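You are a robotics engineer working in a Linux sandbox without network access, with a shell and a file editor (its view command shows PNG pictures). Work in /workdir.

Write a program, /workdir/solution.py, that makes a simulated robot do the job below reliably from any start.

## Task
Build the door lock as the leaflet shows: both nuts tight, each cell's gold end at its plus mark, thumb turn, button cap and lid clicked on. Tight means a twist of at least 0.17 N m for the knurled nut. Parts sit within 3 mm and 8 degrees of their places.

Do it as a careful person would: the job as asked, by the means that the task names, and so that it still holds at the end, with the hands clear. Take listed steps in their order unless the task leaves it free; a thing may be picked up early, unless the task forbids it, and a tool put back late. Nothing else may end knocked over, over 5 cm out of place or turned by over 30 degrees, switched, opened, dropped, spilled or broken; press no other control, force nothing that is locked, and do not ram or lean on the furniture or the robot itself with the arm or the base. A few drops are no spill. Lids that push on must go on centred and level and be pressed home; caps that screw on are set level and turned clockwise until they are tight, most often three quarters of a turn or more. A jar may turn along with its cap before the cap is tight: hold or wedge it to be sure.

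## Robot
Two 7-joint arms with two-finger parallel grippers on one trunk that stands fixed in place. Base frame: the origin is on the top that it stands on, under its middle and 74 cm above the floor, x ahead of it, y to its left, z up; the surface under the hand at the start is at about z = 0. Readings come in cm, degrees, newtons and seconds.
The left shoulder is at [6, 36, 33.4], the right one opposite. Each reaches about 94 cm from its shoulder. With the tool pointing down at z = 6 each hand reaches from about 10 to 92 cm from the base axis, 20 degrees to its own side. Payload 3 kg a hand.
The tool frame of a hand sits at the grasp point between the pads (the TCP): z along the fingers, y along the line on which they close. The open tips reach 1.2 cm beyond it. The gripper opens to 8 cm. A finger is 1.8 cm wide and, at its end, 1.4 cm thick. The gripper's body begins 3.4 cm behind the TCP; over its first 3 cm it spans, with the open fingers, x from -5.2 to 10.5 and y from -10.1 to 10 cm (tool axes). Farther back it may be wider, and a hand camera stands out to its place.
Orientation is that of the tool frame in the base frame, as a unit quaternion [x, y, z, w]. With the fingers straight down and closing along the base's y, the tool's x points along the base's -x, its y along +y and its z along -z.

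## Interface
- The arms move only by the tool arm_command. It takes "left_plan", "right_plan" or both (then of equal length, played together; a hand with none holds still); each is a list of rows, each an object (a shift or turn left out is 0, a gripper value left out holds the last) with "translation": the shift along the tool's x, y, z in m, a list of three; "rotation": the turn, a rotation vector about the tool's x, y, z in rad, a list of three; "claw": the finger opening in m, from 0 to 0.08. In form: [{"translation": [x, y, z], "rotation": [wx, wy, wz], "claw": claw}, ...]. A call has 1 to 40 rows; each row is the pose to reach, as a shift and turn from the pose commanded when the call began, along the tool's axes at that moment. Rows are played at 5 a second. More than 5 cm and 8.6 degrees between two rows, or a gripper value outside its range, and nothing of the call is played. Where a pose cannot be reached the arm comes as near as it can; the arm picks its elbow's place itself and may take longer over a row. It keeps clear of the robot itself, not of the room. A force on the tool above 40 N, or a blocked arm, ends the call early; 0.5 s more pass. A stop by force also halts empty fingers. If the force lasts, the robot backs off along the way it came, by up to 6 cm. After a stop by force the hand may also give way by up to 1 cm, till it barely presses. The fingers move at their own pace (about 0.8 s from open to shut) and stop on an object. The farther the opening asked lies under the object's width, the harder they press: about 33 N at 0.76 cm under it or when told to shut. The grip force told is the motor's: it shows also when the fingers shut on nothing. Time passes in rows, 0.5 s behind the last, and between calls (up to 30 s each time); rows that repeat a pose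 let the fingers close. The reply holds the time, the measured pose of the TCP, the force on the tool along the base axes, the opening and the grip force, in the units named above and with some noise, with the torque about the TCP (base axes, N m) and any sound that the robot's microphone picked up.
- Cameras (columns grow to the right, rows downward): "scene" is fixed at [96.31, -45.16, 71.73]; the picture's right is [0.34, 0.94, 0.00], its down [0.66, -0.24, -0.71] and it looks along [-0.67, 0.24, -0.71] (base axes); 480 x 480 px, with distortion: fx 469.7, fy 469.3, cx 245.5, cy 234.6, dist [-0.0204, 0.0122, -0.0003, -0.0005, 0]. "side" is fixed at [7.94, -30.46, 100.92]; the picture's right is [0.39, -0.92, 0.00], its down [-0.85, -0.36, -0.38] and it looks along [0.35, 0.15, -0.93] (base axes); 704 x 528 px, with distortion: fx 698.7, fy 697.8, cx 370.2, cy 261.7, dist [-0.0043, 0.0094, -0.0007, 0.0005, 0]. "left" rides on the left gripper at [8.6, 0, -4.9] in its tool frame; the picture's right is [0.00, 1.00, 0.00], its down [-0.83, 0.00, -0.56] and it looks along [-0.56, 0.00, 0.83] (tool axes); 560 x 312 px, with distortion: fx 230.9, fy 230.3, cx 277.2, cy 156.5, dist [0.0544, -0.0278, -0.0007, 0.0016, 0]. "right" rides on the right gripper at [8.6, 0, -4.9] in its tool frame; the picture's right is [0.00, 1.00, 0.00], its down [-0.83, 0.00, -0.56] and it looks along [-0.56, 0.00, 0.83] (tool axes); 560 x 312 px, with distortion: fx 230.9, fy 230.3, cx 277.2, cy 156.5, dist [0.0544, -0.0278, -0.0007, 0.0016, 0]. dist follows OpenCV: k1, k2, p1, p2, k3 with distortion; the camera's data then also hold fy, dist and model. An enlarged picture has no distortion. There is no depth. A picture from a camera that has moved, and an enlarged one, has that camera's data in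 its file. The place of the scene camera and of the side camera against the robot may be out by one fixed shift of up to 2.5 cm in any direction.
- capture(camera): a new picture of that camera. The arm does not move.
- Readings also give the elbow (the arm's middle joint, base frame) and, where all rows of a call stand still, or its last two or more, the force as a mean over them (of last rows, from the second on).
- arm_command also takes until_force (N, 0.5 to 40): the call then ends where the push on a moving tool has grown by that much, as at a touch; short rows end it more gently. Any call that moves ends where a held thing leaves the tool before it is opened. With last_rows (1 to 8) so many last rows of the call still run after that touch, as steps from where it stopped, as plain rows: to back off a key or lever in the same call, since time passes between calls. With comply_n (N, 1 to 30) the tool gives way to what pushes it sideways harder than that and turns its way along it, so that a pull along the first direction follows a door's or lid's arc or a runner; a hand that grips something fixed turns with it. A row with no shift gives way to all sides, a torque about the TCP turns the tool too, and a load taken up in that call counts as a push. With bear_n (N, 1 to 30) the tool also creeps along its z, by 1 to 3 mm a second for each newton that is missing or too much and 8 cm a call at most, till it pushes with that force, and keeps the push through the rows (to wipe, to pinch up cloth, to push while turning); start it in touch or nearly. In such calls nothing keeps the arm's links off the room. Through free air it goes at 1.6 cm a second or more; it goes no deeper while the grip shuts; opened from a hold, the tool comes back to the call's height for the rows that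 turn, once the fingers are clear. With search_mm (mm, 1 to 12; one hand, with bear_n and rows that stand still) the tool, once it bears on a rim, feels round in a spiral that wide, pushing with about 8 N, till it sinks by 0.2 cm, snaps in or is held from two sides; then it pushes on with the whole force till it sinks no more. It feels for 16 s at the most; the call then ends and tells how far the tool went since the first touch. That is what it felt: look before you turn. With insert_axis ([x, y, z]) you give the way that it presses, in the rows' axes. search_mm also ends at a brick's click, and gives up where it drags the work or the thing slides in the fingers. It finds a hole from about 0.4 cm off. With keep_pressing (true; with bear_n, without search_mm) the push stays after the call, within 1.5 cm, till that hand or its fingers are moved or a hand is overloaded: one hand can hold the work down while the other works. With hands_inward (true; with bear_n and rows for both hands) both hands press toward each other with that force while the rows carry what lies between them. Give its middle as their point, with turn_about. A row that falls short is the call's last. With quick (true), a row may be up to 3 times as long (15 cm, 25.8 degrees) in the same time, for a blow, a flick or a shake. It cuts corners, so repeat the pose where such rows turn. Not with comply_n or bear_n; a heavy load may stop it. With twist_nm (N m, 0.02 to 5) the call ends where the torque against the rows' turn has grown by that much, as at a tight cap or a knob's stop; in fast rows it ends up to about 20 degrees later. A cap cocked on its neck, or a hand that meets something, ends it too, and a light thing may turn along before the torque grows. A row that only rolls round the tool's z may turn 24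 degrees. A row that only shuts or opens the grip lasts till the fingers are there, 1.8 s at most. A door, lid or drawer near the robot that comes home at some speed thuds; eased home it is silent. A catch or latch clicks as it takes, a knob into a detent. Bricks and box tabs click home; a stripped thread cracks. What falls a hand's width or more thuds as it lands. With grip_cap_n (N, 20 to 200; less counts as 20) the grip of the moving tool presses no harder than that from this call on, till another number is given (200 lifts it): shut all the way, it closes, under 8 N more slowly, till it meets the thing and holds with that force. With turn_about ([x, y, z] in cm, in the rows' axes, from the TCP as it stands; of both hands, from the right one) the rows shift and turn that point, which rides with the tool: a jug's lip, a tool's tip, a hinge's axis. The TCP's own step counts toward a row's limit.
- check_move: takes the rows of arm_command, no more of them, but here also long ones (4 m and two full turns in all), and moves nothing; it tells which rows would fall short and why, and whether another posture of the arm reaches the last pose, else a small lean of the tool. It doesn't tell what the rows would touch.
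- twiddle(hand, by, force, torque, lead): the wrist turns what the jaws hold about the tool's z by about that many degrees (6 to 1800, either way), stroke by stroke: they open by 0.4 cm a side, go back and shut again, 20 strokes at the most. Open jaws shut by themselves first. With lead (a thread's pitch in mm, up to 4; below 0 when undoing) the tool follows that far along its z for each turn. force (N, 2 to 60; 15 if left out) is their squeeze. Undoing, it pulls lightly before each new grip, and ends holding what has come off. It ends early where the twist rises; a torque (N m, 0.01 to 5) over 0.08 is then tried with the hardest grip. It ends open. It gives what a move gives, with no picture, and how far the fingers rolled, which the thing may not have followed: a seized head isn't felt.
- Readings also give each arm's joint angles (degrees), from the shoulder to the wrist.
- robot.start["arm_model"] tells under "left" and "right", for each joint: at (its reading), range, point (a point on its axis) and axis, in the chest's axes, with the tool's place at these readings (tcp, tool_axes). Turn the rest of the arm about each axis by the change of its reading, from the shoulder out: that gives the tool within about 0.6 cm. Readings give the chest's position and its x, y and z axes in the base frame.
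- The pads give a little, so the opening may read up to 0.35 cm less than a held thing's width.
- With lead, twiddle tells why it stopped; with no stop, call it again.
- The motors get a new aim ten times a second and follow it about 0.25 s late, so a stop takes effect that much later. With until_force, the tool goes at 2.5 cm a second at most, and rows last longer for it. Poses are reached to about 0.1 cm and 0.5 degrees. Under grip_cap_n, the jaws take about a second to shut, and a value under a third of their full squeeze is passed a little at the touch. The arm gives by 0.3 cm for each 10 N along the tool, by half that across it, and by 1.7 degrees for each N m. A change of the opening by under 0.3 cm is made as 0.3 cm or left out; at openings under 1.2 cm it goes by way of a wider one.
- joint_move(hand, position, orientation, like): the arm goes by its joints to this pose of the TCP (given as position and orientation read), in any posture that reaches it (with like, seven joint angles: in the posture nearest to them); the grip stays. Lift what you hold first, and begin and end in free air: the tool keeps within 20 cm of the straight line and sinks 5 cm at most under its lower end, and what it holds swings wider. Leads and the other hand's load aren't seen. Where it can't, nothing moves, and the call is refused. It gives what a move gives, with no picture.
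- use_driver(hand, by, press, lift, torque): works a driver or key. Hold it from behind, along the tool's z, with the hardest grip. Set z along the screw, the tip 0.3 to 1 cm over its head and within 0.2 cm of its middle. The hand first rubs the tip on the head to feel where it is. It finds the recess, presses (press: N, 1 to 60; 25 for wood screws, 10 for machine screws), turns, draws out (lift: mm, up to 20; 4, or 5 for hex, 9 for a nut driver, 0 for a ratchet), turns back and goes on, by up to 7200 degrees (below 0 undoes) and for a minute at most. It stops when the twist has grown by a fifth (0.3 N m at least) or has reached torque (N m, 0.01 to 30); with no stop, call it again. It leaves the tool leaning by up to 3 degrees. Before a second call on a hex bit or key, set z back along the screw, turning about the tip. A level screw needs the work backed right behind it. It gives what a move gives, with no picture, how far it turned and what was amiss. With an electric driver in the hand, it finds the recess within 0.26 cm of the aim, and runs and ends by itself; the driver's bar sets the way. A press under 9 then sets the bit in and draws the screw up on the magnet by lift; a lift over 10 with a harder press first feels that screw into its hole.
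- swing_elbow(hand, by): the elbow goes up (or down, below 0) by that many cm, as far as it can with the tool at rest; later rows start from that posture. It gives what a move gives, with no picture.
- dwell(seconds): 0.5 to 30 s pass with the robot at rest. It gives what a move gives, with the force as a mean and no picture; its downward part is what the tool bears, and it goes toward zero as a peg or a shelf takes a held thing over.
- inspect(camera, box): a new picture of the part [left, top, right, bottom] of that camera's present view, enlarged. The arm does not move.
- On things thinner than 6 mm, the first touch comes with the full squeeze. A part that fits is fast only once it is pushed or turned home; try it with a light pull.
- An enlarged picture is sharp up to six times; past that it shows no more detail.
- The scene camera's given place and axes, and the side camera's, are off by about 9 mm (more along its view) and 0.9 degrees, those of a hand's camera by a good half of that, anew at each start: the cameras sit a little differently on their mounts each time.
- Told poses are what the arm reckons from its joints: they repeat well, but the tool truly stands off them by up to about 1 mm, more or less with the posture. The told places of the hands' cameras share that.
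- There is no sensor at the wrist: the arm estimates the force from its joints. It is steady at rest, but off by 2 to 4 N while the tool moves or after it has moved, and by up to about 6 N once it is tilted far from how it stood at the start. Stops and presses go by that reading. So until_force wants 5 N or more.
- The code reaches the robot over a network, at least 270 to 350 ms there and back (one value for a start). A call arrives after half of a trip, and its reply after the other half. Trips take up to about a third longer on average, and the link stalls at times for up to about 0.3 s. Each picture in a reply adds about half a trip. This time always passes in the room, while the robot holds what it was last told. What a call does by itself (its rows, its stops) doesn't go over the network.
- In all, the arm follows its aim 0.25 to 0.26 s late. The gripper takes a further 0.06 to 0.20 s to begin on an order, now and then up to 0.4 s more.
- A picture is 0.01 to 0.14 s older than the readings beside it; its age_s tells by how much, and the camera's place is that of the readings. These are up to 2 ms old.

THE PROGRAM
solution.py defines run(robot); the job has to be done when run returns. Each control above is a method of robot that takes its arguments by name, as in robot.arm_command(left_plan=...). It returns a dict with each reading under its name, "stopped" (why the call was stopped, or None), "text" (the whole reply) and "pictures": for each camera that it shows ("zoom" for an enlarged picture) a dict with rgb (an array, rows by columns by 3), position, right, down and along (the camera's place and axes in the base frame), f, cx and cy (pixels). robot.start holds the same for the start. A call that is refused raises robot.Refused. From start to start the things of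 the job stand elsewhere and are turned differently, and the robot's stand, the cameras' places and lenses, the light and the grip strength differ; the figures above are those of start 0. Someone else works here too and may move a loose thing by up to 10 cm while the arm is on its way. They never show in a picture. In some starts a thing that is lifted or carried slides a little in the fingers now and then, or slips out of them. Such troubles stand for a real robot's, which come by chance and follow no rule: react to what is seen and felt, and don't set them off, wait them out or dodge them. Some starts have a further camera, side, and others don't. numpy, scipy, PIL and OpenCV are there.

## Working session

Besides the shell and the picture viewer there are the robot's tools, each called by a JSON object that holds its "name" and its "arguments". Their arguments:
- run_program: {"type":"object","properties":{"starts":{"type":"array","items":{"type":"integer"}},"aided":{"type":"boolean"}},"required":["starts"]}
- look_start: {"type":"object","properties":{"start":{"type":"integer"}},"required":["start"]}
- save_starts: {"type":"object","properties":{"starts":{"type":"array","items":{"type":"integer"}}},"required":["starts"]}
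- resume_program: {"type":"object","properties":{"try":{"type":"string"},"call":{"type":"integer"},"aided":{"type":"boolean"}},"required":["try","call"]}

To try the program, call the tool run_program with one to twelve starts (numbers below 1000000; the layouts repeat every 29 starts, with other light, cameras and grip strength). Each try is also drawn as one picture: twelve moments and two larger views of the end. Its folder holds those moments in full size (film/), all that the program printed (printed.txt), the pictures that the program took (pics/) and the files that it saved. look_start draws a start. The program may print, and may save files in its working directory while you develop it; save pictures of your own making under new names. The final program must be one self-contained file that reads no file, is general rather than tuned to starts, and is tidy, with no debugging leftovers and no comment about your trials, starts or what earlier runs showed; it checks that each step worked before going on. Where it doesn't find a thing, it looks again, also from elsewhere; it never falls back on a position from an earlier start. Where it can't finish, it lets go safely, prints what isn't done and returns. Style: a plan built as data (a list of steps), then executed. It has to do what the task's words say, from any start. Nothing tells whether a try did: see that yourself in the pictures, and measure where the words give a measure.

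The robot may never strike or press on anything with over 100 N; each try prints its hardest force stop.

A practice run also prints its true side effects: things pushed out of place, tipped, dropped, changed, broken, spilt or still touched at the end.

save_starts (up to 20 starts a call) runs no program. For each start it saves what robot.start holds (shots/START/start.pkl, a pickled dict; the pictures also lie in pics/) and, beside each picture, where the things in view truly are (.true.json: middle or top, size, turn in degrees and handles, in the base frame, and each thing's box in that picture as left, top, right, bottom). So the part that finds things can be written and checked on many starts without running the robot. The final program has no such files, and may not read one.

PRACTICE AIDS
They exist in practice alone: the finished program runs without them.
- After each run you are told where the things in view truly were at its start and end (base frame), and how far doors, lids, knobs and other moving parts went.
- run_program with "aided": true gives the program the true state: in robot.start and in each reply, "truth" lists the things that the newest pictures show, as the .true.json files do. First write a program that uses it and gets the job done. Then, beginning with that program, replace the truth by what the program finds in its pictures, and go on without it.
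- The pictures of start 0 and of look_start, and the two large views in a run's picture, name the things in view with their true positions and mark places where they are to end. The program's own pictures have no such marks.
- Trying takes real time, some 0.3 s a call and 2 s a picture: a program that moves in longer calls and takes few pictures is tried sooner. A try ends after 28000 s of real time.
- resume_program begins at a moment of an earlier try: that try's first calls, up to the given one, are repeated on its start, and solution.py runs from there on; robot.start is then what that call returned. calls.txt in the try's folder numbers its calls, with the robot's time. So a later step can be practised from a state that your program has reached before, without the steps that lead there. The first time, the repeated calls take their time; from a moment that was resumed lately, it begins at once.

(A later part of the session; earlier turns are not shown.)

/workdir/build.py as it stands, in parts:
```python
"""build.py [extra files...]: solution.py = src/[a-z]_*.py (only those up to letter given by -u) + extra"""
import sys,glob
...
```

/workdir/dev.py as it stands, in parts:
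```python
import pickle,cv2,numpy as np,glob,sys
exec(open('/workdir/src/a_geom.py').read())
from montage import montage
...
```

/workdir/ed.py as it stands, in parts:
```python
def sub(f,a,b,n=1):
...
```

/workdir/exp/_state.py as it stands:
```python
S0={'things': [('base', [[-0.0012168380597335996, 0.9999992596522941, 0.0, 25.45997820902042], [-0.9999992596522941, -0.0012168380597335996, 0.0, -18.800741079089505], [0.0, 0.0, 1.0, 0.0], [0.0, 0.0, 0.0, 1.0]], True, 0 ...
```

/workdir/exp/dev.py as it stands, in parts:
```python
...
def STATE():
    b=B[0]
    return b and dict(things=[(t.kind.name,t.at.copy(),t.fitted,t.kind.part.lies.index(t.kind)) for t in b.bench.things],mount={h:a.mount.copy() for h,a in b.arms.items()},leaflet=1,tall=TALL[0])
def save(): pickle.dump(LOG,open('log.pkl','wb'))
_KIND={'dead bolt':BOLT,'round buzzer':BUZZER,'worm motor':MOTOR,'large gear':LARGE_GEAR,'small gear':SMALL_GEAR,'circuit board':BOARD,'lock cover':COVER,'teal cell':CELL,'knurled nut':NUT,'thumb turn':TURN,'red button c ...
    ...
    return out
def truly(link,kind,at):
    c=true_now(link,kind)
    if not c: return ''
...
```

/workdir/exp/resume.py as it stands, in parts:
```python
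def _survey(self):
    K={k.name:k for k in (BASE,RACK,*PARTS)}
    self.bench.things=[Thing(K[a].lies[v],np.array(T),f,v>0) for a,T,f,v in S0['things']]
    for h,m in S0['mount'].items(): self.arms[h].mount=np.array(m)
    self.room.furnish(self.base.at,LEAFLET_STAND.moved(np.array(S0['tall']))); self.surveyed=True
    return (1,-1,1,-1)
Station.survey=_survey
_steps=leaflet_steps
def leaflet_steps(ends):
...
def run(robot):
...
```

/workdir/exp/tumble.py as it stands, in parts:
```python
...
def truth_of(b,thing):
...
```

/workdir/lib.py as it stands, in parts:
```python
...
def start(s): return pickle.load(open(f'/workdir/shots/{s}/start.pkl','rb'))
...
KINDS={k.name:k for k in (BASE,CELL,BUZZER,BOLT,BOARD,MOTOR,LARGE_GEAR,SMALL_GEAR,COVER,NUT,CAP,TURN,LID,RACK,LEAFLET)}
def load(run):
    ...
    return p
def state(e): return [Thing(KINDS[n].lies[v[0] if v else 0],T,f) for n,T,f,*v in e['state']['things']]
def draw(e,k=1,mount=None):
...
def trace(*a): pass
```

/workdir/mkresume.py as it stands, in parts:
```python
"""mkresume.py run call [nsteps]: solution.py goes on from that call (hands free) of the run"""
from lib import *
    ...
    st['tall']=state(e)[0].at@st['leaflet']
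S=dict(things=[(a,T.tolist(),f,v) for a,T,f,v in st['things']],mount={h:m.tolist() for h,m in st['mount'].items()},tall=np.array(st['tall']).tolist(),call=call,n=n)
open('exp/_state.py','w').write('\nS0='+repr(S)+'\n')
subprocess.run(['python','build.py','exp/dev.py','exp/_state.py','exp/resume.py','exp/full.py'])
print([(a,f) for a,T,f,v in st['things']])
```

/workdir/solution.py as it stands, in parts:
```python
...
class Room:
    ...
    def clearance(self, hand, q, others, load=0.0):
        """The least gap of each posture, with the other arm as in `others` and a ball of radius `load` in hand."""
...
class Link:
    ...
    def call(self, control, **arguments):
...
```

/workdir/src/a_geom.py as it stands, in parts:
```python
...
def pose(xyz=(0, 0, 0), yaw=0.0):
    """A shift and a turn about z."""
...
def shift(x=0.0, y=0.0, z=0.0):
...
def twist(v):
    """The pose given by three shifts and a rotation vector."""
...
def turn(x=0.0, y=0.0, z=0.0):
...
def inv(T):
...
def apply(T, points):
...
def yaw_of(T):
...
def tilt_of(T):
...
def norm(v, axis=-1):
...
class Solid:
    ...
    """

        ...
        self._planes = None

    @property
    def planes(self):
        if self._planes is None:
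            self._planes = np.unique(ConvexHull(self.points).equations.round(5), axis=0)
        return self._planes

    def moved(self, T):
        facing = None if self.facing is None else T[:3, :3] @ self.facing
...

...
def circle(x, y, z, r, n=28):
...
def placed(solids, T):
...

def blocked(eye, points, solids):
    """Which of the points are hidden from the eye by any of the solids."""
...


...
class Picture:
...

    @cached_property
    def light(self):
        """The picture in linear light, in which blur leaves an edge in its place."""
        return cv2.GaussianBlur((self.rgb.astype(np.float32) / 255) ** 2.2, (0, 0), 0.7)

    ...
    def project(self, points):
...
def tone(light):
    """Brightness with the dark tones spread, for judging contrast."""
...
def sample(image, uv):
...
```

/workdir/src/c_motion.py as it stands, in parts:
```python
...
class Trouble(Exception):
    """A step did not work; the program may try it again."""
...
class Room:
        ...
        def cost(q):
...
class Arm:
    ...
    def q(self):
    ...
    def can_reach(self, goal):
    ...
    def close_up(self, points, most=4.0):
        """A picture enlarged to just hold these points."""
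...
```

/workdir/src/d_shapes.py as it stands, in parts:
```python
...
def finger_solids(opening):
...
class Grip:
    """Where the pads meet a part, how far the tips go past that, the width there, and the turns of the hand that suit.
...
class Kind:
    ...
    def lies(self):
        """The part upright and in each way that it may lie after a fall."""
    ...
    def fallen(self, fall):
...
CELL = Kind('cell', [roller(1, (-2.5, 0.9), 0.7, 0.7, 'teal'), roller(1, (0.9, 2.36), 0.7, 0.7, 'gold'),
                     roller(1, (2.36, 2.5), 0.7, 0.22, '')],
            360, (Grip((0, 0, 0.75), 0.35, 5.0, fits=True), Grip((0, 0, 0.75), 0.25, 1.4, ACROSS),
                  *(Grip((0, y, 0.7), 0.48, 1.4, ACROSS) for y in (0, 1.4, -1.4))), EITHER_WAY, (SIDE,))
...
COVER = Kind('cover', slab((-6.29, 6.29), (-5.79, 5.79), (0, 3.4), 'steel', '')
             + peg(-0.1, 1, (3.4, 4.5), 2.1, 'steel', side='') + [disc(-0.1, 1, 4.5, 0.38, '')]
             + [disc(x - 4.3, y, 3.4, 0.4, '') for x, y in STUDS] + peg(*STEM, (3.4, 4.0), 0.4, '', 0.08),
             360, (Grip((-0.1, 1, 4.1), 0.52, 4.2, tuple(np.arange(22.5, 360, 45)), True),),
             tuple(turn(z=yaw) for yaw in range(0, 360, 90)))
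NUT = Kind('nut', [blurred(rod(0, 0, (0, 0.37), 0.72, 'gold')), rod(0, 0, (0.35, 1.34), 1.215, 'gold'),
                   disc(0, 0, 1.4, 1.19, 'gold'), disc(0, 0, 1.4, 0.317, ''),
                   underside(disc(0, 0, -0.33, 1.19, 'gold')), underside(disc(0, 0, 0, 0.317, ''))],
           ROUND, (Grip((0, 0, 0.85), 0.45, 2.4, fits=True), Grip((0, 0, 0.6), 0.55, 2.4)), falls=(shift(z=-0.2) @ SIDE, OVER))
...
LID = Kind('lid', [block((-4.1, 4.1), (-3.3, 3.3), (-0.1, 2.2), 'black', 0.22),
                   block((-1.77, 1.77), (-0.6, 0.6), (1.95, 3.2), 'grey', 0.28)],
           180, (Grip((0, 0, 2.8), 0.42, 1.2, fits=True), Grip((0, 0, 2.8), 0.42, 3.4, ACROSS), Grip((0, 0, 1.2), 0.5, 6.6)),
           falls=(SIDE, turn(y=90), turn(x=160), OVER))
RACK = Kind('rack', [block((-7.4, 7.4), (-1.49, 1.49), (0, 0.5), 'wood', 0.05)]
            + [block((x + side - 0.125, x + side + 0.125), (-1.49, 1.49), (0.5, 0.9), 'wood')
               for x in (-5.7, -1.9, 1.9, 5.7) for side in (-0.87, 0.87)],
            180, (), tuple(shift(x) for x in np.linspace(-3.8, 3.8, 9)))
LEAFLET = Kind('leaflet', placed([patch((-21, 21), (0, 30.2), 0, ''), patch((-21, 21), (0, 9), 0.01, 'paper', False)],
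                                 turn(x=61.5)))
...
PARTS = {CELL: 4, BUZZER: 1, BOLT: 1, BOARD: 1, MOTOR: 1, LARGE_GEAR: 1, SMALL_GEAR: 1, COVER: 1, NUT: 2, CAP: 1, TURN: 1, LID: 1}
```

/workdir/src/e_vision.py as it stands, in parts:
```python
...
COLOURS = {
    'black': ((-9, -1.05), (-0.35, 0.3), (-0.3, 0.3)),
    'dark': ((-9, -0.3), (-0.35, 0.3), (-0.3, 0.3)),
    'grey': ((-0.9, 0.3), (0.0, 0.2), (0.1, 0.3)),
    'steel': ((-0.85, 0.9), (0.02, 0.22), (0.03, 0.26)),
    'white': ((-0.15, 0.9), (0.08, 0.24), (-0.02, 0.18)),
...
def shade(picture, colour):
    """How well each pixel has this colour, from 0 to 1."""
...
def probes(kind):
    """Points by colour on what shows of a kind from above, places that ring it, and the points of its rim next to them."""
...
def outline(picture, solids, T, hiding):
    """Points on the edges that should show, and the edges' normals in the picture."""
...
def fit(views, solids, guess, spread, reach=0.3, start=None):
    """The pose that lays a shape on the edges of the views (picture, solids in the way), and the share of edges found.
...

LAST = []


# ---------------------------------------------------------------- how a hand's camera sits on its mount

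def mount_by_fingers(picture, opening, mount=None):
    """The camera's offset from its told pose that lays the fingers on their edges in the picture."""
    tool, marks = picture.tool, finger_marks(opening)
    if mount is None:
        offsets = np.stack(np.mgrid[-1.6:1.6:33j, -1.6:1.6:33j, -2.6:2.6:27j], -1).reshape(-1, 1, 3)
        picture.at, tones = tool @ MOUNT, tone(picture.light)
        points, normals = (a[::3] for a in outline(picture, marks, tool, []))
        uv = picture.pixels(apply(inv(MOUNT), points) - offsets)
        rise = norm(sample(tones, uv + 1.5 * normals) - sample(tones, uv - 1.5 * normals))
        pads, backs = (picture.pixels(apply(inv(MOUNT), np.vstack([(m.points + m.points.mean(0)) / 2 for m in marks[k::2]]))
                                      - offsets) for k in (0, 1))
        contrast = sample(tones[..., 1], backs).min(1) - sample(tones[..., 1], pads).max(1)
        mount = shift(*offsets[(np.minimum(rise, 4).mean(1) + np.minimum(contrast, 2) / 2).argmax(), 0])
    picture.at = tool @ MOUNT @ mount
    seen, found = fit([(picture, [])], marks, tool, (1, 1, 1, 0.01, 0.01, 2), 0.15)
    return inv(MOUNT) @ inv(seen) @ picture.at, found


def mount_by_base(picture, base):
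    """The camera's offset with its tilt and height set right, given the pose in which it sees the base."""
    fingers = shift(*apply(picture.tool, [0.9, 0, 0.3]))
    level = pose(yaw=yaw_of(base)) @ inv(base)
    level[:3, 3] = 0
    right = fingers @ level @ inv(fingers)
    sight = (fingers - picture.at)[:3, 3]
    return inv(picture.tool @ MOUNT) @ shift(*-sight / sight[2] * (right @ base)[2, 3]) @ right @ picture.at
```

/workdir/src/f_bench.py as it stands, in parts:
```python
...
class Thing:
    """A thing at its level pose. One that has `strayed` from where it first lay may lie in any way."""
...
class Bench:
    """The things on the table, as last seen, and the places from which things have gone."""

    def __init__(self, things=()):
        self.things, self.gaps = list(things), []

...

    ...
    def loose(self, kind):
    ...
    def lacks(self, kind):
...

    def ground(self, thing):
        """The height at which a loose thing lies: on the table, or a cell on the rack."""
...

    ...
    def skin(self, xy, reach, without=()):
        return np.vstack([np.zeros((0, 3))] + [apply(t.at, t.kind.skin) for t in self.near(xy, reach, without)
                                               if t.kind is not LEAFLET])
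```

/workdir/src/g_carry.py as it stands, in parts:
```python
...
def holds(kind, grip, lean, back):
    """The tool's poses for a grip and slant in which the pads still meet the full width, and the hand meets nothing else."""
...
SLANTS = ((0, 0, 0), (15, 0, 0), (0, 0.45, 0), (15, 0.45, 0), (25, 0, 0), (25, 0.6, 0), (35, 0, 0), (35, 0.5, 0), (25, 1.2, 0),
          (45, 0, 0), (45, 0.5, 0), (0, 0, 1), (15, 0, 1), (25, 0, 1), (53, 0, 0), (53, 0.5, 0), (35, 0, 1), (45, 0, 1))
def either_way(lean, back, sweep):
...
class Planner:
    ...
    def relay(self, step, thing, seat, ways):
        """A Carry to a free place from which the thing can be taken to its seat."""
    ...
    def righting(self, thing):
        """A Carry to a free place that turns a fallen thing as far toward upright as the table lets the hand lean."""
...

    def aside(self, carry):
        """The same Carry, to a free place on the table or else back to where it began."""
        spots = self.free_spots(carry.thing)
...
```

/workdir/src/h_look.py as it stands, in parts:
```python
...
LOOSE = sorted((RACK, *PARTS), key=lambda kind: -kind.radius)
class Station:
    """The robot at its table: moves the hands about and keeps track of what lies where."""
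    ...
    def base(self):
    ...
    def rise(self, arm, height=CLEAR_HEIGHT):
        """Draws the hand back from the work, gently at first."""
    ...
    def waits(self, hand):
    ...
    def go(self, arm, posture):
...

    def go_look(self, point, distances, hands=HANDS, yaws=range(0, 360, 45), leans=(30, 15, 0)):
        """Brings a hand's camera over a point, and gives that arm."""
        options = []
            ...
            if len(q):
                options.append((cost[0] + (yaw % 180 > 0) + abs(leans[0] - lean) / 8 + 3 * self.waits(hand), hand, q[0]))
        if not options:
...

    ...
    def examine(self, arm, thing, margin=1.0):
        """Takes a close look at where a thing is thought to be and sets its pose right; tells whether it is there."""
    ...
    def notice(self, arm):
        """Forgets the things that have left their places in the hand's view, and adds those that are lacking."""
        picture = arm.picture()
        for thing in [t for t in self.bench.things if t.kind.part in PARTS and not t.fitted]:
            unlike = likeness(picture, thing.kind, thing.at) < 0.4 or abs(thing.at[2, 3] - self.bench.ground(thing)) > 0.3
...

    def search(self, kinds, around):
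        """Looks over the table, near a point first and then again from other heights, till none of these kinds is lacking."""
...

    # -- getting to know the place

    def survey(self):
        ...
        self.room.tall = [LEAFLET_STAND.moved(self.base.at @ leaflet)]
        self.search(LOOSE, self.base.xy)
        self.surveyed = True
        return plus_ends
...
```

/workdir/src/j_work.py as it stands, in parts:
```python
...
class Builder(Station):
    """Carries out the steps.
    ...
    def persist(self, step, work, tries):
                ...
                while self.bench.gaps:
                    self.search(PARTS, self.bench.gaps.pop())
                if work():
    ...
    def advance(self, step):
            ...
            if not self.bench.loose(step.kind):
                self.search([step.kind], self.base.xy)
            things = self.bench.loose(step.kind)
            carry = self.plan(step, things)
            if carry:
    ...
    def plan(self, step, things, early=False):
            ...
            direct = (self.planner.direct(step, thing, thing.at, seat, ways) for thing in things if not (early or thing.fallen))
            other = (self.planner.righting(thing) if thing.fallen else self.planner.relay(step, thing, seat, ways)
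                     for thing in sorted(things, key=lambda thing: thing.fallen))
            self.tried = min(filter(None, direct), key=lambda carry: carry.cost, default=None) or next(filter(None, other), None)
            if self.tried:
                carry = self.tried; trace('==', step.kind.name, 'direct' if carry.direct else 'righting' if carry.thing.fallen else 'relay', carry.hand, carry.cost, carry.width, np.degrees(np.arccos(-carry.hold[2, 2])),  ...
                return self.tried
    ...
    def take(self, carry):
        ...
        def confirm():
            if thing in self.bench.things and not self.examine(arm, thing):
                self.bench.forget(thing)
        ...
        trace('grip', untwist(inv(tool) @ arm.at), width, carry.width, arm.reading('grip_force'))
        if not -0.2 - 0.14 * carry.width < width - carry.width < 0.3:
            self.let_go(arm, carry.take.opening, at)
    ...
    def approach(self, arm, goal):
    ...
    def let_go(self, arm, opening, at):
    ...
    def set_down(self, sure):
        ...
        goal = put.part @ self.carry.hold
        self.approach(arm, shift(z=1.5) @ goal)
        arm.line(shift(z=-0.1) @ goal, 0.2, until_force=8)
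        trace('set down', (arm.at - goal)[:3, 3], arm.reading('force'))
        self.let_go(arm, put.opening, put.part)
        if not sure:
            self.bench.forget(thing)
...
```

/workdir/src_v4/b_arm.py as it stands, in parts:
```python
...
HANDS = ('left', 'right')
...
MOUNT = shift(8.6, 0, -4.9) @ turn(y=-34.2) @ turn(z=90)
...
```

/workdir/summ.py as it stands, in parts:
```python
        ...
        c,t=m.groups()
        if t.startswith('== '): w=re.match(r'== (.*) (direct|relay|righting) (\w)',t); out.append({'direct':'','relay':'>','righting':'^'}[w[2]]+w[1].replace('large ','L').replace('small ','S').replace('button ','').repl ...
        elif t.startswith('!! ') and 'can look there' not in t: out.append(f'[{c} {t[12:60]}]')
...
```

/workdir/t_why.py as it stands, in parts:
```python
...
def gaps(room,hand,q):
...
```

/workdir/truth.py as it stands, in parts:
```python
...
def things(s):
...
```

View /workdir/view/a.png

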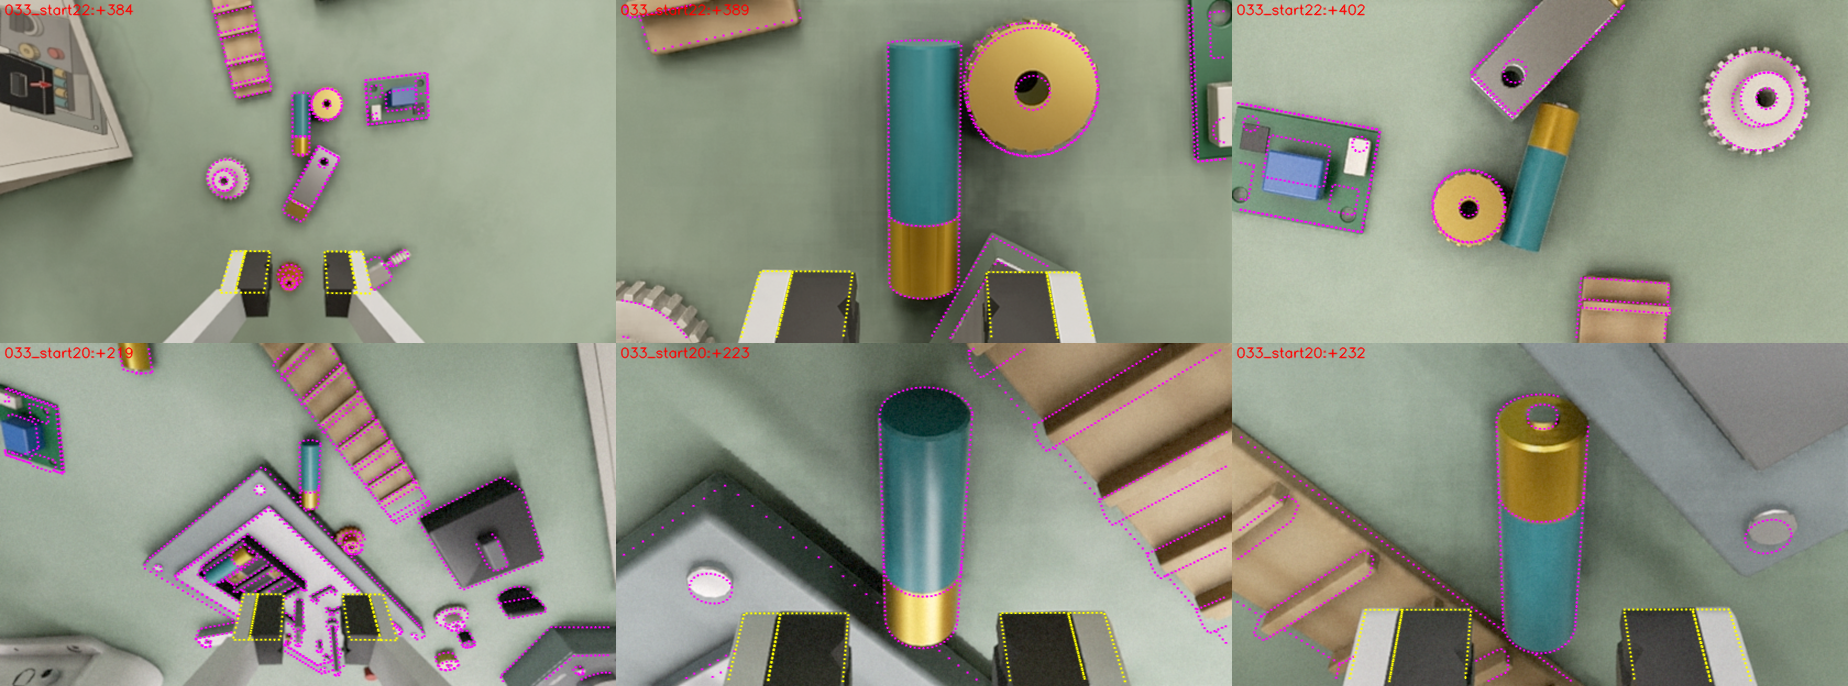

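```bash
cd /workdir && rm -rf src_v5 && cp -r src src_v5 && python - <<'E'
from ed import *
# ---- geometry: points inside solids
sub('src/a_geom.py','''def blocked(eye, points, solids):''','''def depth_in(points, solids):
    """How deep each point lies in any of the solids; below 0 outside."""
    return np.max([np.full(len(points), -np.inf)] + [-(points @ s.planes[:, :3].T + s.planes[:, 3]).max(1)
                                                     for s in solids if s.facing is None], axis=0)


def blocked(eye, points, solids):''')
# ---- vision
sub('src/e_vision.py','''LAST = []
''','''LAST = []


# ---------------------------------------------------------------- finding a part that lies anyhow

TILTS = (np.eye(4), turn(x=24), turn(x=-24), turn(y=24), turn(y=-24))


class Scan:
    """A picture made ready for trying a shape at all points of a grid at once, to within `slack`."""
    SHRINK, WAYS = 3, 8

    def __init__(self, picture, grid, slack):
        self.picture = picture
        self.size = np.array([picture.width, picture.height]) // self.SHRINK
        u, v = (picture.project(grid) // self.SHRINK).clip(0, self.size - 1).astype(int).T
        self.index = v * self.size[0] + u
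        dx, dy = (cv2.Sobel(tone(picture.light), -1, *order) / 4 for order in ((1, 0), (0, 1)))
        whole = np.hypot(norm(dx), norm(dy)) + 1e-6
        width = 2 * round(slack * picture.focal[0] / norm(grid.mean(0) - picture.at[:3, 3])) + 1
        spot_of_slack = cv2.getStructuringElement(cv2.MORPH_ELLIPSE, (width, width))
        self.maps = {colour: self.shrunk(shade(picture, colour)) for colour in COLOURS}
        for way in range(self.WAYS):
            across = norm(dx * np.cos(way * np.pi / self.WAYS) + dy * np.sin(way * np.pi / self.WAYS))
            strength = ((across - 0.4) / 1.2).clip(0, 1) * (across / whole) ** 16
            self.maps[way] = self.shrunk(cv2.dilate(cv2.blur(strength, (3, 3)), spot_of_slack))

    def shrunk(self, image):
        small = cv2.resize(image.astype(np.float32), tuple(self.size), interpolation=cv2.INTER_AREA)
        return np.pad(small, self.size[::-1, None])

    def scores(self, kind, at):
        """How well edges and colours show a kind, turned as at this pose, with its middle at each point of the grid."""
        def mean(names, points):
            offsets = np.rint((self.picture.project(apply(at, points)) - middle) / self.SHRINK).astype(int)
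            total = sum(self.maps[name][v:v + height, u:u + width]
                        for name, (u, v) in zip(names, (offsets + self.size).clip(0, 2 * self.size)))
            return total / len(points)

        (width, height), middle = self.size, self.picture.project(apply(at, kind.middle))
        points, normals = outline(self.picture, kind.solids, at, [])
        ways = np.rint(np.arctan2(normals[:, 1], normals[:, 0]) / np.pi * self.WAYS).astype(int) % self.WAYS
        few = slice(None, None, 1 + len(points) // 60)
        inner = probes(kind)[0]
        colours = np.exp(np.average([np.log(0.1 + 0.9 * mean(itertools.repeat(colour), p)) for colour, p in inner.items()],
                                    axis=0, weights=np.sqrt([len(p) for p in inner.values()])))
        return (mean(ways[few], points[few]) * colours).ravel()[self.index]


def proof(views, kind, at):
    """The share of a kind's edges that the views show at about this pose, its colours there, and the number of edges."""
    found = []
    for view in views:
        picture = view[0]
        seen, edges = fit([view], kind.solids, at, (0.1, 0.1, 0.1, 1, 1, 1), 0.12)
        inner = probes(kind)[0]
        shares = [sample(shade(picture, colour), picture.project(apply(seen, p))[None]).mean() for colour, p in inner.items()]
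        colours = np.exp(np.average(np.log(np.array(shares) * 0.9 + 0.1), weights=np.sqrt([len(p) for p in inner.values()])))
        found.append((edges, colours, len(outline(picture, kind.solids, seen, view[1])[0])))
    edges, colours, counts = np.array(found).T
    return (*np.average([edges, colours], axis=1, weights=counts + 1), counts.mean())


def discover(views, part, middle, reach, solids):
    """The kind and pose in which views from several sides show a part near a point, among solids; None if they do not."""
    step = max(0.25, part.radius / 12)
    line = np.arange(-reach, reach, step)
    grid = np.stack(np.meshgrid(line, line, np.arange(0.3, 10, step)), -1).reshape(-1, 3)
    grid = grid[norm(grid[:, :2]) < reach] + [*middle[:2], 0]
    grid = grid[depth_in(grid, solids) < 0]
    scans = [Scan(picture, grid, step * 0.7) for picture, _ in views]
    starts = []
    for kind, tilt in itertools.product(part.lies, TILTS):
        for yaw in np.arange(0, kind.period if tilt is TILTS[0] else 360, 15 if tilt is TILTS[0] else 30):
            at = pose(middle, yaw) @ tilt @ shift(*-kind.middle)
            scores = sum(scan.scores(kind, at) for scan in scans) / len(scans)
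            starts.append((scores.max() * (1 if tilt is TILTS[0] else 0.95), kind, shift(*grid[scores.argmax()] - middle) @ at))
    found = []
    for score, kind, at in sorted(starts, key=lambda start: -start[0])[:40]:
        centre = shift(*kind.middle)
        at = fit(views, placed(kind.solids, inv(centre)), at @ centre, (0.6, 0.6, 0.6, 15, 15, 15), 0.5)[0] @ inv(centre)
        skin = apply(at, kind.skin)
        sunk = np.mean((depth_in(skin, solids) > 0.2) | (skin[:, 2] < -0.3))
        edges, colours, count = proof(views, kind, at)
        LAST.append((kind, edges, colours, at, count, sunk, score))
        if sunk < 0.1 and edges * (colours + 0.2) > 0.45:
            found.append((count * (edges - 0.4) * (colours + 0.2), kind, at))
    return max(found, key=lambda item: item[0])[1:] if found else None
''')
# ---- shapes
sub('src/d_shapes.py','''    @cached_property
    def points(self):
        return np.vstack([s.points for s in self.solids])
''','''    def perched(self, at):
        """The part turned as at this pose, with every grip in which the pads would meet it squarely from both sides."""
        kind = self.fallen(shift(*-at[:3, 3]) @ at)
        skin, grips = np.vstack([s.skin(0.12) for s in kind.solids if s.facing is None]), {}
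        for grip, depth, yaw in itertools.product(self.grips, (0.55, 0.3), range(0, 180, 10)):
            place = pose(apply(kind.rest, grip.centre), yaw)
            local = apply(inv(place), skin)
            local = local[(np.abs(local[:, 0]) < 0.9) & (local[:, 2] > -depth)]
            low, high = local[:, 1].min(), local[:, 1].max()
            near, far = (local[(np.abs(local[:, 1] - side) < 0.05) & (local[:, 2] > 0.12 - depth)][:, ::2] for side in (low, high))
            askew = cdist(near, far).min(initial=9) / (high - low)
            if askew < 0.3 and 0.7 < high - low < 7:
                way = (*np.round(place[:3, 3] / 0.3), depth, round(yaw / 30))
                option = Grip(apply(place, [0, (low + high) / 2, 0]), depth, high - low, (yaw, yaw + 180))
                grips[way] = min(grips.get(way, (np.inf,)), (high - low + askew, option), key=lambda item: item[0])
        return replace(kind, grips=tuple(grip for _, grip in sorted(grips.values(), key=lambda item: item[0])), doubts=(np.eye(4),))

    @cached_property
    def points(self):
        return np.vstack([s.points for s in self.solids])
''')
sub('src/f_bench.py','''    @property
    def solids(self):''','''    @property
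    def perched(self):
        """Whether it rests on or against another thing, in a way of its own."""
        return self.kind not in self.kind.part.lies

    @property
    def solids(self):''')
sub('src/f_bench.py','''self.things, self.gaps = list(things), []''','''self.things, self.gaps, self.fixed = list(things), [], np.zeros((0, 3))''')
sub('src/f_bench.py','''        return np.vstack([np.zeros((0, 3))] + [apply(t.at, t.kind.skin) for t in self.near(xy, reach, without)
                                               if t.kind is not LEAFLET])''','''        fixed = self.fixed[norm(self.fixed[:, :2] - xy[:2]) < reach]
        return np.vstack([fixed, *(apply(t.at, t.kind.skin) for t in self.near(xy, reach, without))])''')
sub('src/f_bench.py','''"""The things on the table, as last seen, and the places from which things have gone."""''','''"""The things on the table, as last seen, the places from which things have gone, and points on what is `fixed`."""''')
# ---- planner
sub('src/g_carry.py','''    def aside(self, carry):
        """The same Carry, to a free place on the table or else back to where it began."""''','''    def clearing(self, thing):
        """A Carry that takes a perched thing down to the table."""
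        takes = []
        for slant in SLANTS[:8]:
            takes += self.takes(thing, thing.at, thing.kind.grips, either_way(*slant))
            if any(take.cost < 13 + slant[0] / 5 for take in takes):
                break
        return self.aside(min(takes, key=lambda take: take.cost)) if takes else None

    def aside(self, carry):
        """The same Carry, to a free place on the table or else back to where it began."""''')
# ---- looking
sub('src/h_look.py','''    def go_look(self, point, distances, hands=HANDS, yaws=range(0, 360, 45), leans=(30, 15, 0)):
        """Brings a hand's camera over a point, and gives that arm."""''','''    def go_look(self, point, distances, hands=HANDS, yaws=range(0, 360, 45), leans=(30, 15, 0), earlier=()):
        """Brings a hand's camera over a point, from another side than in the earlier pictures, and gives that arm."""''')
sub('src/h_look.py','''                options.append((cost[0] + (yaw % 180 > 0) + abs(leans[0] - lean) / 8 + 3 * self.waits(hand), hand, q[0]))''',
'''                alike = sum(20 * np.exp(-(tilt_of(inv(picture.at) @ tool @ MOUNT) / 25) ** 2) for picture in earlier)
                options.append((cost[0] + alike + (yaw % 180 > 0) + abs(leans[0] - lean) / 8 + 3 * self.waits(hand), hand, q[0]))''')
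sub('src/h_look.py','''if t.kind.part in PARTS and not t.fitted]:''','''if t.kind.part in PARTS and not (t.fitted or t.perched)]:''')
sub('src/h_look.py','''    # -- getting to know the place
''','''    def study(self, xy):
        """Looks at a place from three sides for the parts that are lacking, however they lie there."""
        middle, views = np.array([*xy, 2.5]), []
        reach = 7.5 + max(part.radius for part in PARTS if self.bench.lacks(part))
        solids = [*self.bench.solids(xy, reach), *self.room.tall]
        for leans in ((30, 15), (5, 15), (5, 15)):
            with suppress(Trouble):
                arm = self.go_look(middle, (32, 27), leans=leans, earlier=[picture for picture, _ in views])
                arm.grip(8)
                picture = arm.close_up(circle(*middle, reach))
                views.append((picture, solids + placed(finger_solids(arm.width), picture.tool)))
        for part in filter(self.bench.lacks, PARTS) if len(views) > 1 else ():
            LAST[:] = []
            found = discover(views, part, middle, 7.5, solids)
            trace('study', part.name, middle, len(views), found and (tilt_of(found[0].rest), apply(found[1], found[0].middle).round(1).tolist(), round(tilt_of(found[1]))), [f'{e:.2f}/{c:.2f}' for k, e, c, *_ in sorted(LAST, key=lambda x: -x[1] * x[2])[:4]], truth_of(self.link, part))
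            if found:
                kind, at = found
                thing = Thing(kind, pose(at[:3, 3], yaw_of(at)), strayed=True)
                if tilt_of(at) > 7 or abs(at[2, 3] - self.bench.ground(thing)) > 0.35:
                    thing.kind = part.perched(at @ kind.rest)
                    thing.at = at @ kind.rest @ inv(thing.kind.rest)
                self.bench.things.append(thing)

    def seek(self, around):
        """Looks for the parts that have gone from a place: there, on the things near it, on the table, and on the rest."""
        tops = [*apply(self.base.at, [(x, 0, 0) for x in (-8, 0, 8)])[:, :2],
                *(t.xy for t in self.bench.things if t.kind in (COVER, LID, RACK) and not t.fitted)]
        tops.sort(key=lambda xy: norm(xy - around))
        near, far = ([partial(self.study, xy) for xy in tops if low < norm(xy - around) <= high] for low, high in ((4, 18), (18, 999)))
        for look in (partial(self.study, around), *near, partial(self.search, PARTS, around), *far):
            if any(map(self.bench.lacks, PARTS)):
                look()

    # -- getting to know the place
''')
sub('src/h_look.py','''        self.search(LOOSE, self.base.xy)
''','''        self.bench.fixed = np.array([point for point in self.room.tall[0].skin(0.5) if point[2] < 7])
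        self.search(LOOSE, self.base.xy)
''')
# ---- work
sub('src/j_work.py','''                    self.search(PARTS, self.bench.gaps.pop())''','''                    self.seek(self.bench.gaps.pop())''')
sub('src/j_work.py','''                self.search([step.kind], self.base.xy)''','''                self.seek(self.base.xy)''')
sub('src/j_work.py','''            other = (self.planner.righting(thing) if thing.fallen else self.planner.relay(step, thing, seat, ways)
                     for thing in sorted(things, key=lambda thing: thing.fallen))''','''            other = (self.planner.clearing(thing) if thing.perched else self.planner.righting(thing) if thing.fallen
                     else self.planner.relay(step, thing, seat, ways) for thing in sorted(things, key=lambda thing: thing.fallen))''')
sub('src/j_work.py','''            things = self.bench.loose(step.kind)
''','''            things = [thing for thing in self.bench.things if thing.perched] or self.bench.loose(step.kind)
''')
sub('src/j_work.py',''''direct' if carry.direct else 'righting' if carry.thing.fallen''',''''direct' if carry.direct else 'clearing' if carry.thing.perched else 'righting' if carry.thing.fallen''')
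sub('src/j_work.py','''            if thing in self.bench.things and not self.examine(arm, thing):''','''            if thing in self.bench.things and not thing.perched and not self.examine(arm, thing):''')
sub('src/j_work.py','''        if not -0.2 - 0.14 * carry.width < width - carry.width < 0.3:''','''        if not -0.2 - (0.4 if thing.perched else 0.14) * carry.width < width - carry.width < 0.3 + thing.perched:''')
sub('src/j_work.py','''        self.approach(arm, shift(z=1.5) @ goal)
        arm.line(shift(z=-0.1) @ goal, 0.2, until_force=8)
''','''        if not arm.line(shift(z=1.5) @ goal, 0.5, until_force=10):
            arm.line(shift(z=-0.1) @ goal, 0.2, until_force=8)
''')
sub('src/j_work.py','''        self.let_go(arm, put.opening, put.part)
        if not sure:''','''        self.let_go(arm, put.opening, put.part)
        if not sure or (arm.at - goal)[2, 3] > 0.6:''')
sub('exp/dev.py','''def truly(''','''def truth_of(link,part): return [(t['centre'],t['tilt'] if 'tilt' in t else 0) for t in link.readings.get('truth',[]) if _KIND.get(t['name']) is part]
def truly(''')
sub('exp/dev.py','''t.kind.part.lies.index(t.kind))''','''t.kind.rest.tolist() if t.perched else t.kind.part.lies.index(t.kind))''')
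sub('lib.py','''def state(e): return [Thing(KINDS[n].lies[v[0] if v else 0],T,f)''','''def lie(n,v): return KINDS[n].perched(np.array(v)) if isinstance(v,list) else KINDS[n].lies[v]
def state(e): return [Thing(lie(n,v[0] if v else 0),T,f)''')
sub('exp/resume.py','''Thing(K[a].lies[v],np.array(T),f,v>0)''','''Thing(K[a].perched(np.array(v)) if isinstance(v,list) else K[a].lies[v],np.array(T),f,v!=0)''')
sub('exp/resume.py','''self.surveyed=True
''','''self.surveyed=True
    self.bench.fixed = np.array([point for point in self.room.tall[0].skin(0.5) if point[2] < 7])
    self.bench.gaps += [np.array(g) for g in S0.get('gaps',[])]
''')
sub('mkresume.py',"call=call,n=n)","call=call,n=n,gaps=[list(map(float,g.split(','))) for g in sys.argv[4:]])")
sub('summ.py',"(direct|relay|righting)","(direct|relay|righting|clearing)")
sub('summ.py',"'righting':'^'}","'righting':'^','clearing':'v'}")
E
cat > exp/drops.py <<'E'

_fit_in=Builder.fit_in; _dropped=set(); _rng=np.random.default_rng()
def _drop(self,step):
    if id(step) in _dropped or _rng.random()>(0.45 if step.kind in (CELL,NUT) else 0.8):
        _dropped.add(id(step)); return _fit_in(self,step)
    _dropped.add(id(step)); carry=self.carry; arm=self.arms[carry.hand]; self.go(arm,carry.put.above)
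    for _ in range(30):
        if _rng.random()<0.35: goal=shift(*_rng.normal(0,.5,2),_rng.uniform(step.entry-step.stop+1.5,6+step.entry/2))@carry.put.part@carry.hold
        else:
            xy=apply(self.base.at,[_rng.uniform(-11,11),_rng.uniform(-6.5,6.5),0]); goal=shift(*(xy-arm.aim[:3,3])[:2])@arm.aim
        if arm.can_reach(goal): break
    else: goal=arm.aim
    arm.line(goal,1.5); trace('TESTDROP',step.kind.name,apply(inv(self.base.at),arm.at[:3,3]))
    arm.grip(min(8,carry.width+1.5)); self.rise(arm)
    raise Trouble('test drop')
Builder.fit_in=_drop
_do=Builder.do
def _do2(self,step):
    try: _do(self,step)
    except Impasse as e:
        trace('GAVEUP',step.kind.name,str(e)); print('GAVEUP',step.kind.name,e)
        if step.kind is COVER: raise
        lost=[t for t in self.bench.things if t.perched]
        for t in lost: self.bench.things.remove(t)
        for part in PARTS: PARTS[part]-=self.bench.lacks(part)
        self.bench.gaps.clear()
Builder.do=_do2
_search=Station.search
def _short(self,kinds,around):
    if self.surveyed:
        for arm in (self.go_look(np.array([*around,0.7]),(d,)) for d in (35,)): self.notice(arm)
    else: _search(self,kinds,around)
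E
python - <<'E'
import os; os.chdir('/workdir')
from lib import *
rng=np.random.default_rng(0)
for k in PARTS:
    t=time.time(); out=[]
    for i in range(6):
        T=twist([0,0,0,*rng.normal(0,20,2),0])@k.lies[i%len(k.lies)].rest
        p=k.perched(T); out.append((len(p.grips),sum(bool(holds(p,g,0,0)) for g in p.grips)))
    print(k.name,out,round(time.time()-t,1))
E
```

```text
cell [(30, 30), (10, 10), (30, 29), (6, 6), (25, 24), (10, 10)] 0.9
buzzer [(37, 37), (40, 40), (30, 30), (26, 26), (36, 36), (22, 22)] 0.3
bolt [(38, 34), (27, 22), (3, 3), (0, 0), (30, 28), (40, 37)] 0.5
board [(24, 22), (14, 13), (6, 6), (8, 8), (29, 24), (8, 8)] 0.5
motor [(24, 24), (32, 32), (17, 17), (38, 36), (23, 23), (37, 35)] 0.5
large gear [(25, 25), (17, 17), (19, 19), (19, 19), (28, 27), (20, 18)] 0.6
small gear [(19, 18), (24, 24), (28, 28), (22, 21), (23, 23), (28, 28)] 0.4
cover [(0, 0), (0, 0), (0, 0), (0, 0), (0, 0), (3, 2)] 1.8
nut [(28, 28), (16, 16), (28, 28), (28, 28), (20, 20), (28, 28)] 0.4
button cap [(27, 27), (20, 20), (28, 28), (28, 28), (20, 20), (27, 27)] 0.3
thumb turn [(29, 28), (34, 34), (22, 19), (25, 25), (28, 28), (24, 24)] 0.6
lid [(5, 5), (17, 9), (4, 0), (4, 0), (4, 4), (9, 6)] 2.3
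```

```bash
cd /workdir && python - <<'E'
from ed import *
sub('src/d_shapes.py','''(0.55, 0.3), range(0, 180, 10)):''','''(0.55, 0.3, 0.05), range(0, 180, 10)):''')
sub('src/d_shapes.py','''            local = local[(np.abs(local[:, 0]) < 0.9) & (local[:, 2] > -depth)]
            low, high = local[:, 1].min(), local[:, 1].max()
''','''            local = local[(np.abs(local[:, :2]) < (0.9, 4.4)).all(1) & (local[:, 2] > -depth)]
            low, high = local[:, 1].min(initial=9), local[:, 1].max(initial=-9)
''')
sub('src/h_look.py','''    def study(self, xy):''','''    def glance(self, xy):
        """Looks down on a place for lacking parts, and trusts only those that lie well clear of other things."""
        known = list(self.bench.things)
        with suppress(Trouble):
            self.notice(self.go_look(np.array([*xy, 0.7]), (30, 35)))
        self.bench.things = [thing for thing in self.bench.things if thing in known or self.bench.clearance(thing) > 1.5]

    def study(self, xy):''')
sub('src/h_look.py','''(partial(self.study, around), *near''','''(partial(self.glance, around), partial(self.study, around), *near''')
sub('src/f_bench.py','''    def ground(self, thing):''','''    def clearance(self, thing):
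        """The gap between a thing and the others, as seen from above."""
        return cdist(thing.points[:, :2], self.skin(thing.xy, thing.kind.radius + 3, [thing])[:, :2]).min(initial=3)

    def ground(self, thing):''')
E
echo 'Station.search=_short' >> exp/drops.py
cat > mkresume.py <<'E'
"""mkresume.py run:call[:nsteps[:x,y]] ...: solution.py goes on from those calls (hands free); the state is picked by time"""
from lib import *
import re,subprocess
ALL=[]; extra=[a for a in sys.argv[1:] if a.endswith('.py')]
for a in sys.argv[1:]:
    if a in extra: continue
    run,call,*rest=a.split(':'); call=int(call); n=int(rest[0]) if rest else 99
    L=load(run); e=L[max(c for c in L if c<=call)]; st=e['state']
    ALL.append(dict(t=e['read']['t'],things=[(a,T.tolist(),f,v) for a,T,f,v in st['things']],mount={h:m.tolist() for h,m in st['mount'].items()},tall=np.array(st['tall']).tolist(),call=call,n=n,gaps=[list(map(float,g.split(','))) for g in rest[1:]]))
    print(run,e['read']['t'],[(a,f) for a,T,f,v in st['things']])
open('exp/_state.py','w').write('\nALL='+repr(ALL)+'\nS0={}\n')
subprocess.run(['python','build.py','exp/dev.py','exp/_state.py','exp/resume.py',*extra,'exp/full.py'])
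E
python - <<'E'
from ed import *
sub('exp/resume.py','''    pics={h''','''    S0.update(min(ALL,key=lambda s:abs(s['t']-robot.start['t'])))
    pics={h''')
E
python mkresume.py 033_start10:428:1:28.7,-19.9 033_start13:472:1:33.4,-22.4 033_start16:490:2:38.9,24.6
```

```text
['/workdir/src/a_geom.py', '/workdir/src/b_arm.py', '/workdir/src/c_motion.py', '/workdir/src/d_shapes.py', '/workdir/src/e_vision.py', '/workdir/src/f_bench.py', '/workdir/src/g_carry.py', '/workdir/src/h_look.py', '/workdir/src/i_steps.py', '/workdir/src/j_work.py', 'exp/dev.py', 'exp/_state.py', 'exp/resume.py', 'exp/full.py']
033_start10 828.9 [('base', True), ('lid', False), ('nut', False), ('small gear', False), ('bolt', True), ('cell', True), ('button cap', False), ('rack', False), ('cell', True), ('cell', True), ('large gear', False), ('cover', False), ('thumb turn', False), ('nut', False), ('buzzer', True), ('cell', True), ('board', True)]
033_start13 889.7 [('base', True), ('lid', False), ('small gear', False), ('button cap', False), ('rack', False), ('cell', True), ('cell', True), ('nut', False), ('buzzer', True), ('thumb turn', False), ('motor', False), ('large gear', False), ('nut', False), ('cover', False), ('bolt', True), ('cell', True), ('cell', True)]
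033_start16 959.4 [('base', True), ('rack', False), ('lid', False), ('cell', True), ('cell', True), ('cell', True), ('buzzer', True), ('button cap', False), ('motor', True), ('cell', True), ('large gear', True), ('small gear', True), ('cover', True), ('bolt', True), ('thumb turn', False), ('board', True), ('nut', False)]
```

{"name": "resume_program", "arguments": {"try": "033_start10", "call": 428, "aided": true}}

```text
start 10: the program ran to its end; ended at 1002 s after 78 calls; force stops 0; side effects: none; picture: runs/034_start10/film.png
truly, at the start (base frame, cm): dead bolt middle [25.4, -39.6, 0.7], turned -78.0 degrees; worm motor middle [27.7, -0.8, 0.9], turned 57.0 degrees; large gear middle [20.8, 13.5, 0.8], turned 75.0 degrees; small gear middle [13.3, -17.1, 0.8], turned 130.0 degrees; circuit board middle [51.5, 6.6, 0.8], turned 58.0 degrees; lock cover middle [42.9, -59.7, 2.3], turned 139.0 degrees; teal cell middle [35.7, 4.4, 0.7], turned 154.0 degrees; teal cell middle [37.1, 12.6, 0.7], turned -101.0 degrees; teal cell middle [45.5, -1.1, 0.7], turned 71.0 degrees; teal cell middle [38.1, -17.8, 0.7], turned 97.0 degrees; knurled nut middle [41.7, -32.1, 0.7], turned -46.0 degrees; knurled nut middle [31.1, -53.5, 0.7], turned -101.0 degrees; thumb turn middle [41.3, -41.8, 1.1], turned 30.0 degrees; red button cap middle [38.8, -36.9, 0.6], turned -33.0 degrees; battery lid middle [39.5, -25.1, 1.6], turned -178.0 degrees; leaflet middle [60.4, -21.7, 13.3], turned -92.0 degrees
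truly, at the end (base frame, cm): dead bolt middle [23.1, -27.4, 2.3], turned -90.0 degrees; round buzzer middle [29.8, -25.6, 2.3], turned -136.0 degrees; worm motor middle [28.7, -20.9, 2.5], turned -89.0 degrees; large gear middle [20.8, 13.5, 0.8], turned 75.0 degrees; small gear middle [13.3, -17.1, 0.8], turned 130.0 degrees; circuit board middle [22.2, -20.2, 3.0], turned -90.0 degrees; lock cover middle [42.9, -59.7, 2.3], turned 139.0 degrees; teal cell middle [25.5, -9.8, 2.3], turned -90.0 degrees; teal cell middle [25.6, -11.6, 2.3], turned 89.0 degrees; teal cell middle [25.5, -13.4, 2.3], turned -89.0 degrees; teal cell middle [25.5, -15.2, 2.3], turned -92.0 degrees; knurled nut middle [41.7, -32.1, 0.7], turned -46.0 degrees; knurled nut middle [31.1, -53.5, 0.7], turned -101.0 degrees; thumb turn middle [41.3, -41.8, 1.1], turned 30.0 degrees; red button cap middle [38.8, -36.9, 0.6], turned -33.0 degrees; battery lid middle [39.5, -25.1, 1.6], turned -178.0 degrees
Trouble with the motor: it does not lie as it did.
The lock is built.
```

{"name": "resume_program", "arguments": {"try": "033_start13", "call": 472, "aided": true}}

```text
start 13: the program ran to its end; ended at 1003 s after 57 calls; force stops 0; side effects: none; picture: runs/035_start13/film.png
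truly, at the start (base frame, cm): dead bolt middle [43.8, -28.0, 0.7], turned -36.0 degrees; round buzzer middle [47.1, -18.4, 0.7], turned -60.0 degrees; worm motor middle [15.5, 4.1, 0.9], turned 95.0 degrees; large gear middle [23.3, 13.1, 0.8], turned -159.0 degrees; small gear middle [19.4, -7.2, 0.8], turned -81.0 degrees; circuit board middle [17.5, -23.6, 0.8], turned 102.0 degrees; lock cover middle [72.0, -22.2, 2.3], turned 119.0 degrees; teal cell middle [24.7, -0.1, 0.7], turned -43.0 degrees; teal cell middle [37.8, 7.6, 0.7], turned -93.0 degrees; teal cell middle [47.3, -0.9, 0.7], turned 81.0 degrees; teal cell middle [37.0, -2.3, 1.2], turned -45.0 degrees; knurled nut middle [47.3, -37.8, 0.7], turned -47.0 degrees; knurled nut middle [56.0, -33.4, 0.7], turned -110.0 degrees; thumb turn middle [54.8, -17.6, 1.1], turned -109.0 degrees; red button cap middle [53.3, -7.4, 0.6], turned -48.0 degrees; battery lid middle [42.7, -8.8, 1.6], turned -42.0 degrees
truly, at the end (base frame, cm): dead bolt middle [35.7, -24.2, 2.3], turned -45.0 degrees; round buzzer middle [39.1, -18.3, 2.3], turned 5.0 degrees; worm motor middle [15.5, 4.1, 0.9], turned 95.0 degrees; large gear middle [23.3, 13.1, 0.8], turned -159.0 degrees; small gear middle [19.4, -7.2, 0.8], turned -81.0 degrees; circuit board middle [30.0, -19.6, 3.0], turned -45.0 degrees; lock cover middle [72.0, -22.2, 2.3], turned 119.0 degrees; teal cell middle [26.3, -11.4, 2.3], turned 135.0 degrees; teal cell middle [28.8, -13.9, 2.3], turned 135.0 degrees; teal cell middle [27.5, -12.7, 2.3], turned 135.0 degrees; teal cell middle [24.9, -10.2, 2.3], turned -44.0 degrees; knurled nut middle [47.3, -37.8, 0.7], turned -47.0 degrees; knurled nut middle [56.0, -33.4, 0.7], turned -110.0 degrees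; thumb turn middle [54.8, -17.6, 1.1], turned -109.0 degrees; red button cap middle [53.3, -7.4, 0.6], turned -48.0 degrees; battery lid middle [42.7, -8.8, 1.6], turned -42.0 degrees
The lock is built.
```

{"name": "resume_program", "arguments": {"try": "033_start16", "call": 490, "aided": true}}

```text
start 16: the program ran to its end; ended at 1247 s after 107 calls; force stops 1, the hardest at 40 N; side effects: none; picture: runs/036_start16/film.png
truly, at the start (base frame, cm): dead bolt middle [22.6, 16.9, 0.7], turned 93.0 degrees; round buzzer middle [44.2, 15.8, 0.7], turned -15.0 degrees; worm motor middle [40.3, 51.1, 0.9], turned -20.0 degrees; large gear middle [65.4, 33.0, 0.8], turned -76.0 degrees; small gear middle [54.9, 35.7, 0.8], turned -67.0 degrees; circuit board middle [67.2, 48.2, 0.8], turned -146.0 degrees; lock cover middle [15.9, -6.6, 2.3], turned 40.0 degrees; teal cell middle [68.4, 24.6, 0.7], turned 173.0 degrees; teal cell middle [61.6, 17.7, 0.7], turned 13.0 degrees; teal cell middle [57.2, 15.7, 0.7], turned 37.0 degrees; teal cell middle [51.7, 20.4, 1.2], turned -126.0 degrees; knurled nut middle [23.8, 7.6, 0.7], turned -59.0 degrees; knurled nut middle [32.5, 5.9, 0.7], turned -121.0 degrees; thumb turn middle [40.6, -3.6, 1.1], turned 59.0 degrees; red button cap middle [44.0, 2.5, 0.6], turned 13.0 degrees; battery lid middle [50.8, 9.3, 1.6], turned -42.0 degrees
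truly, at the end (base frame, cm): dead bolt middle [32.3, 20.9, 2.3], turned -136.0 degrees; round buzzer middle [38.3, 17.4, 2.3], turned -151.0 degrees; worm motor middle [40.8, 21.5, 2.5], turned -135.0 degrees; large gear middle [37.8, 21.6, 3.0], turned 79.0 degrees; small gear middle [36.3, 19.0, 3.0], turned 38.0 degrees; circuit board middle [36.9, 26.6, 3.0], turned -135.0 degrees; lock cover middle [37.1, 22.1, 3.9], turned -135.0 degrees; teal cell middle [46.5, 31.6, 2.3], turned -136.0 degrees; teal cell middle [42.7, 27.8, 2.3], turned 45.0 degrees; teal cell middle [45.3, 30.3, 2.3], turned 44.0 degrees; teal cell middle [44.0, 29.0, 2.3], turned -135.0 degrees; knurled nut middle [14.4, 33.7, 1.0], turned -30.0 degrees; knurled nut middle [31.3, 12.8, 1.0], turned 149.0 degrees; thumb turn middle [40.6, -3.6, 1.1], turned 59.0 degrees; red button cap middle [44.0, 2.5, 0.6], turned 13.0 degrees; battery lid middle [50.8, 9.3, 1.6], turned -42.0 degrees
Trouble with the nut: the hand met something.
Trouble with the nut: the right arm was stopped on its way.
Trouble with the nut: it is not under the hand.
Stopped: no hand can take the nut.
Not done: nut, nut
```

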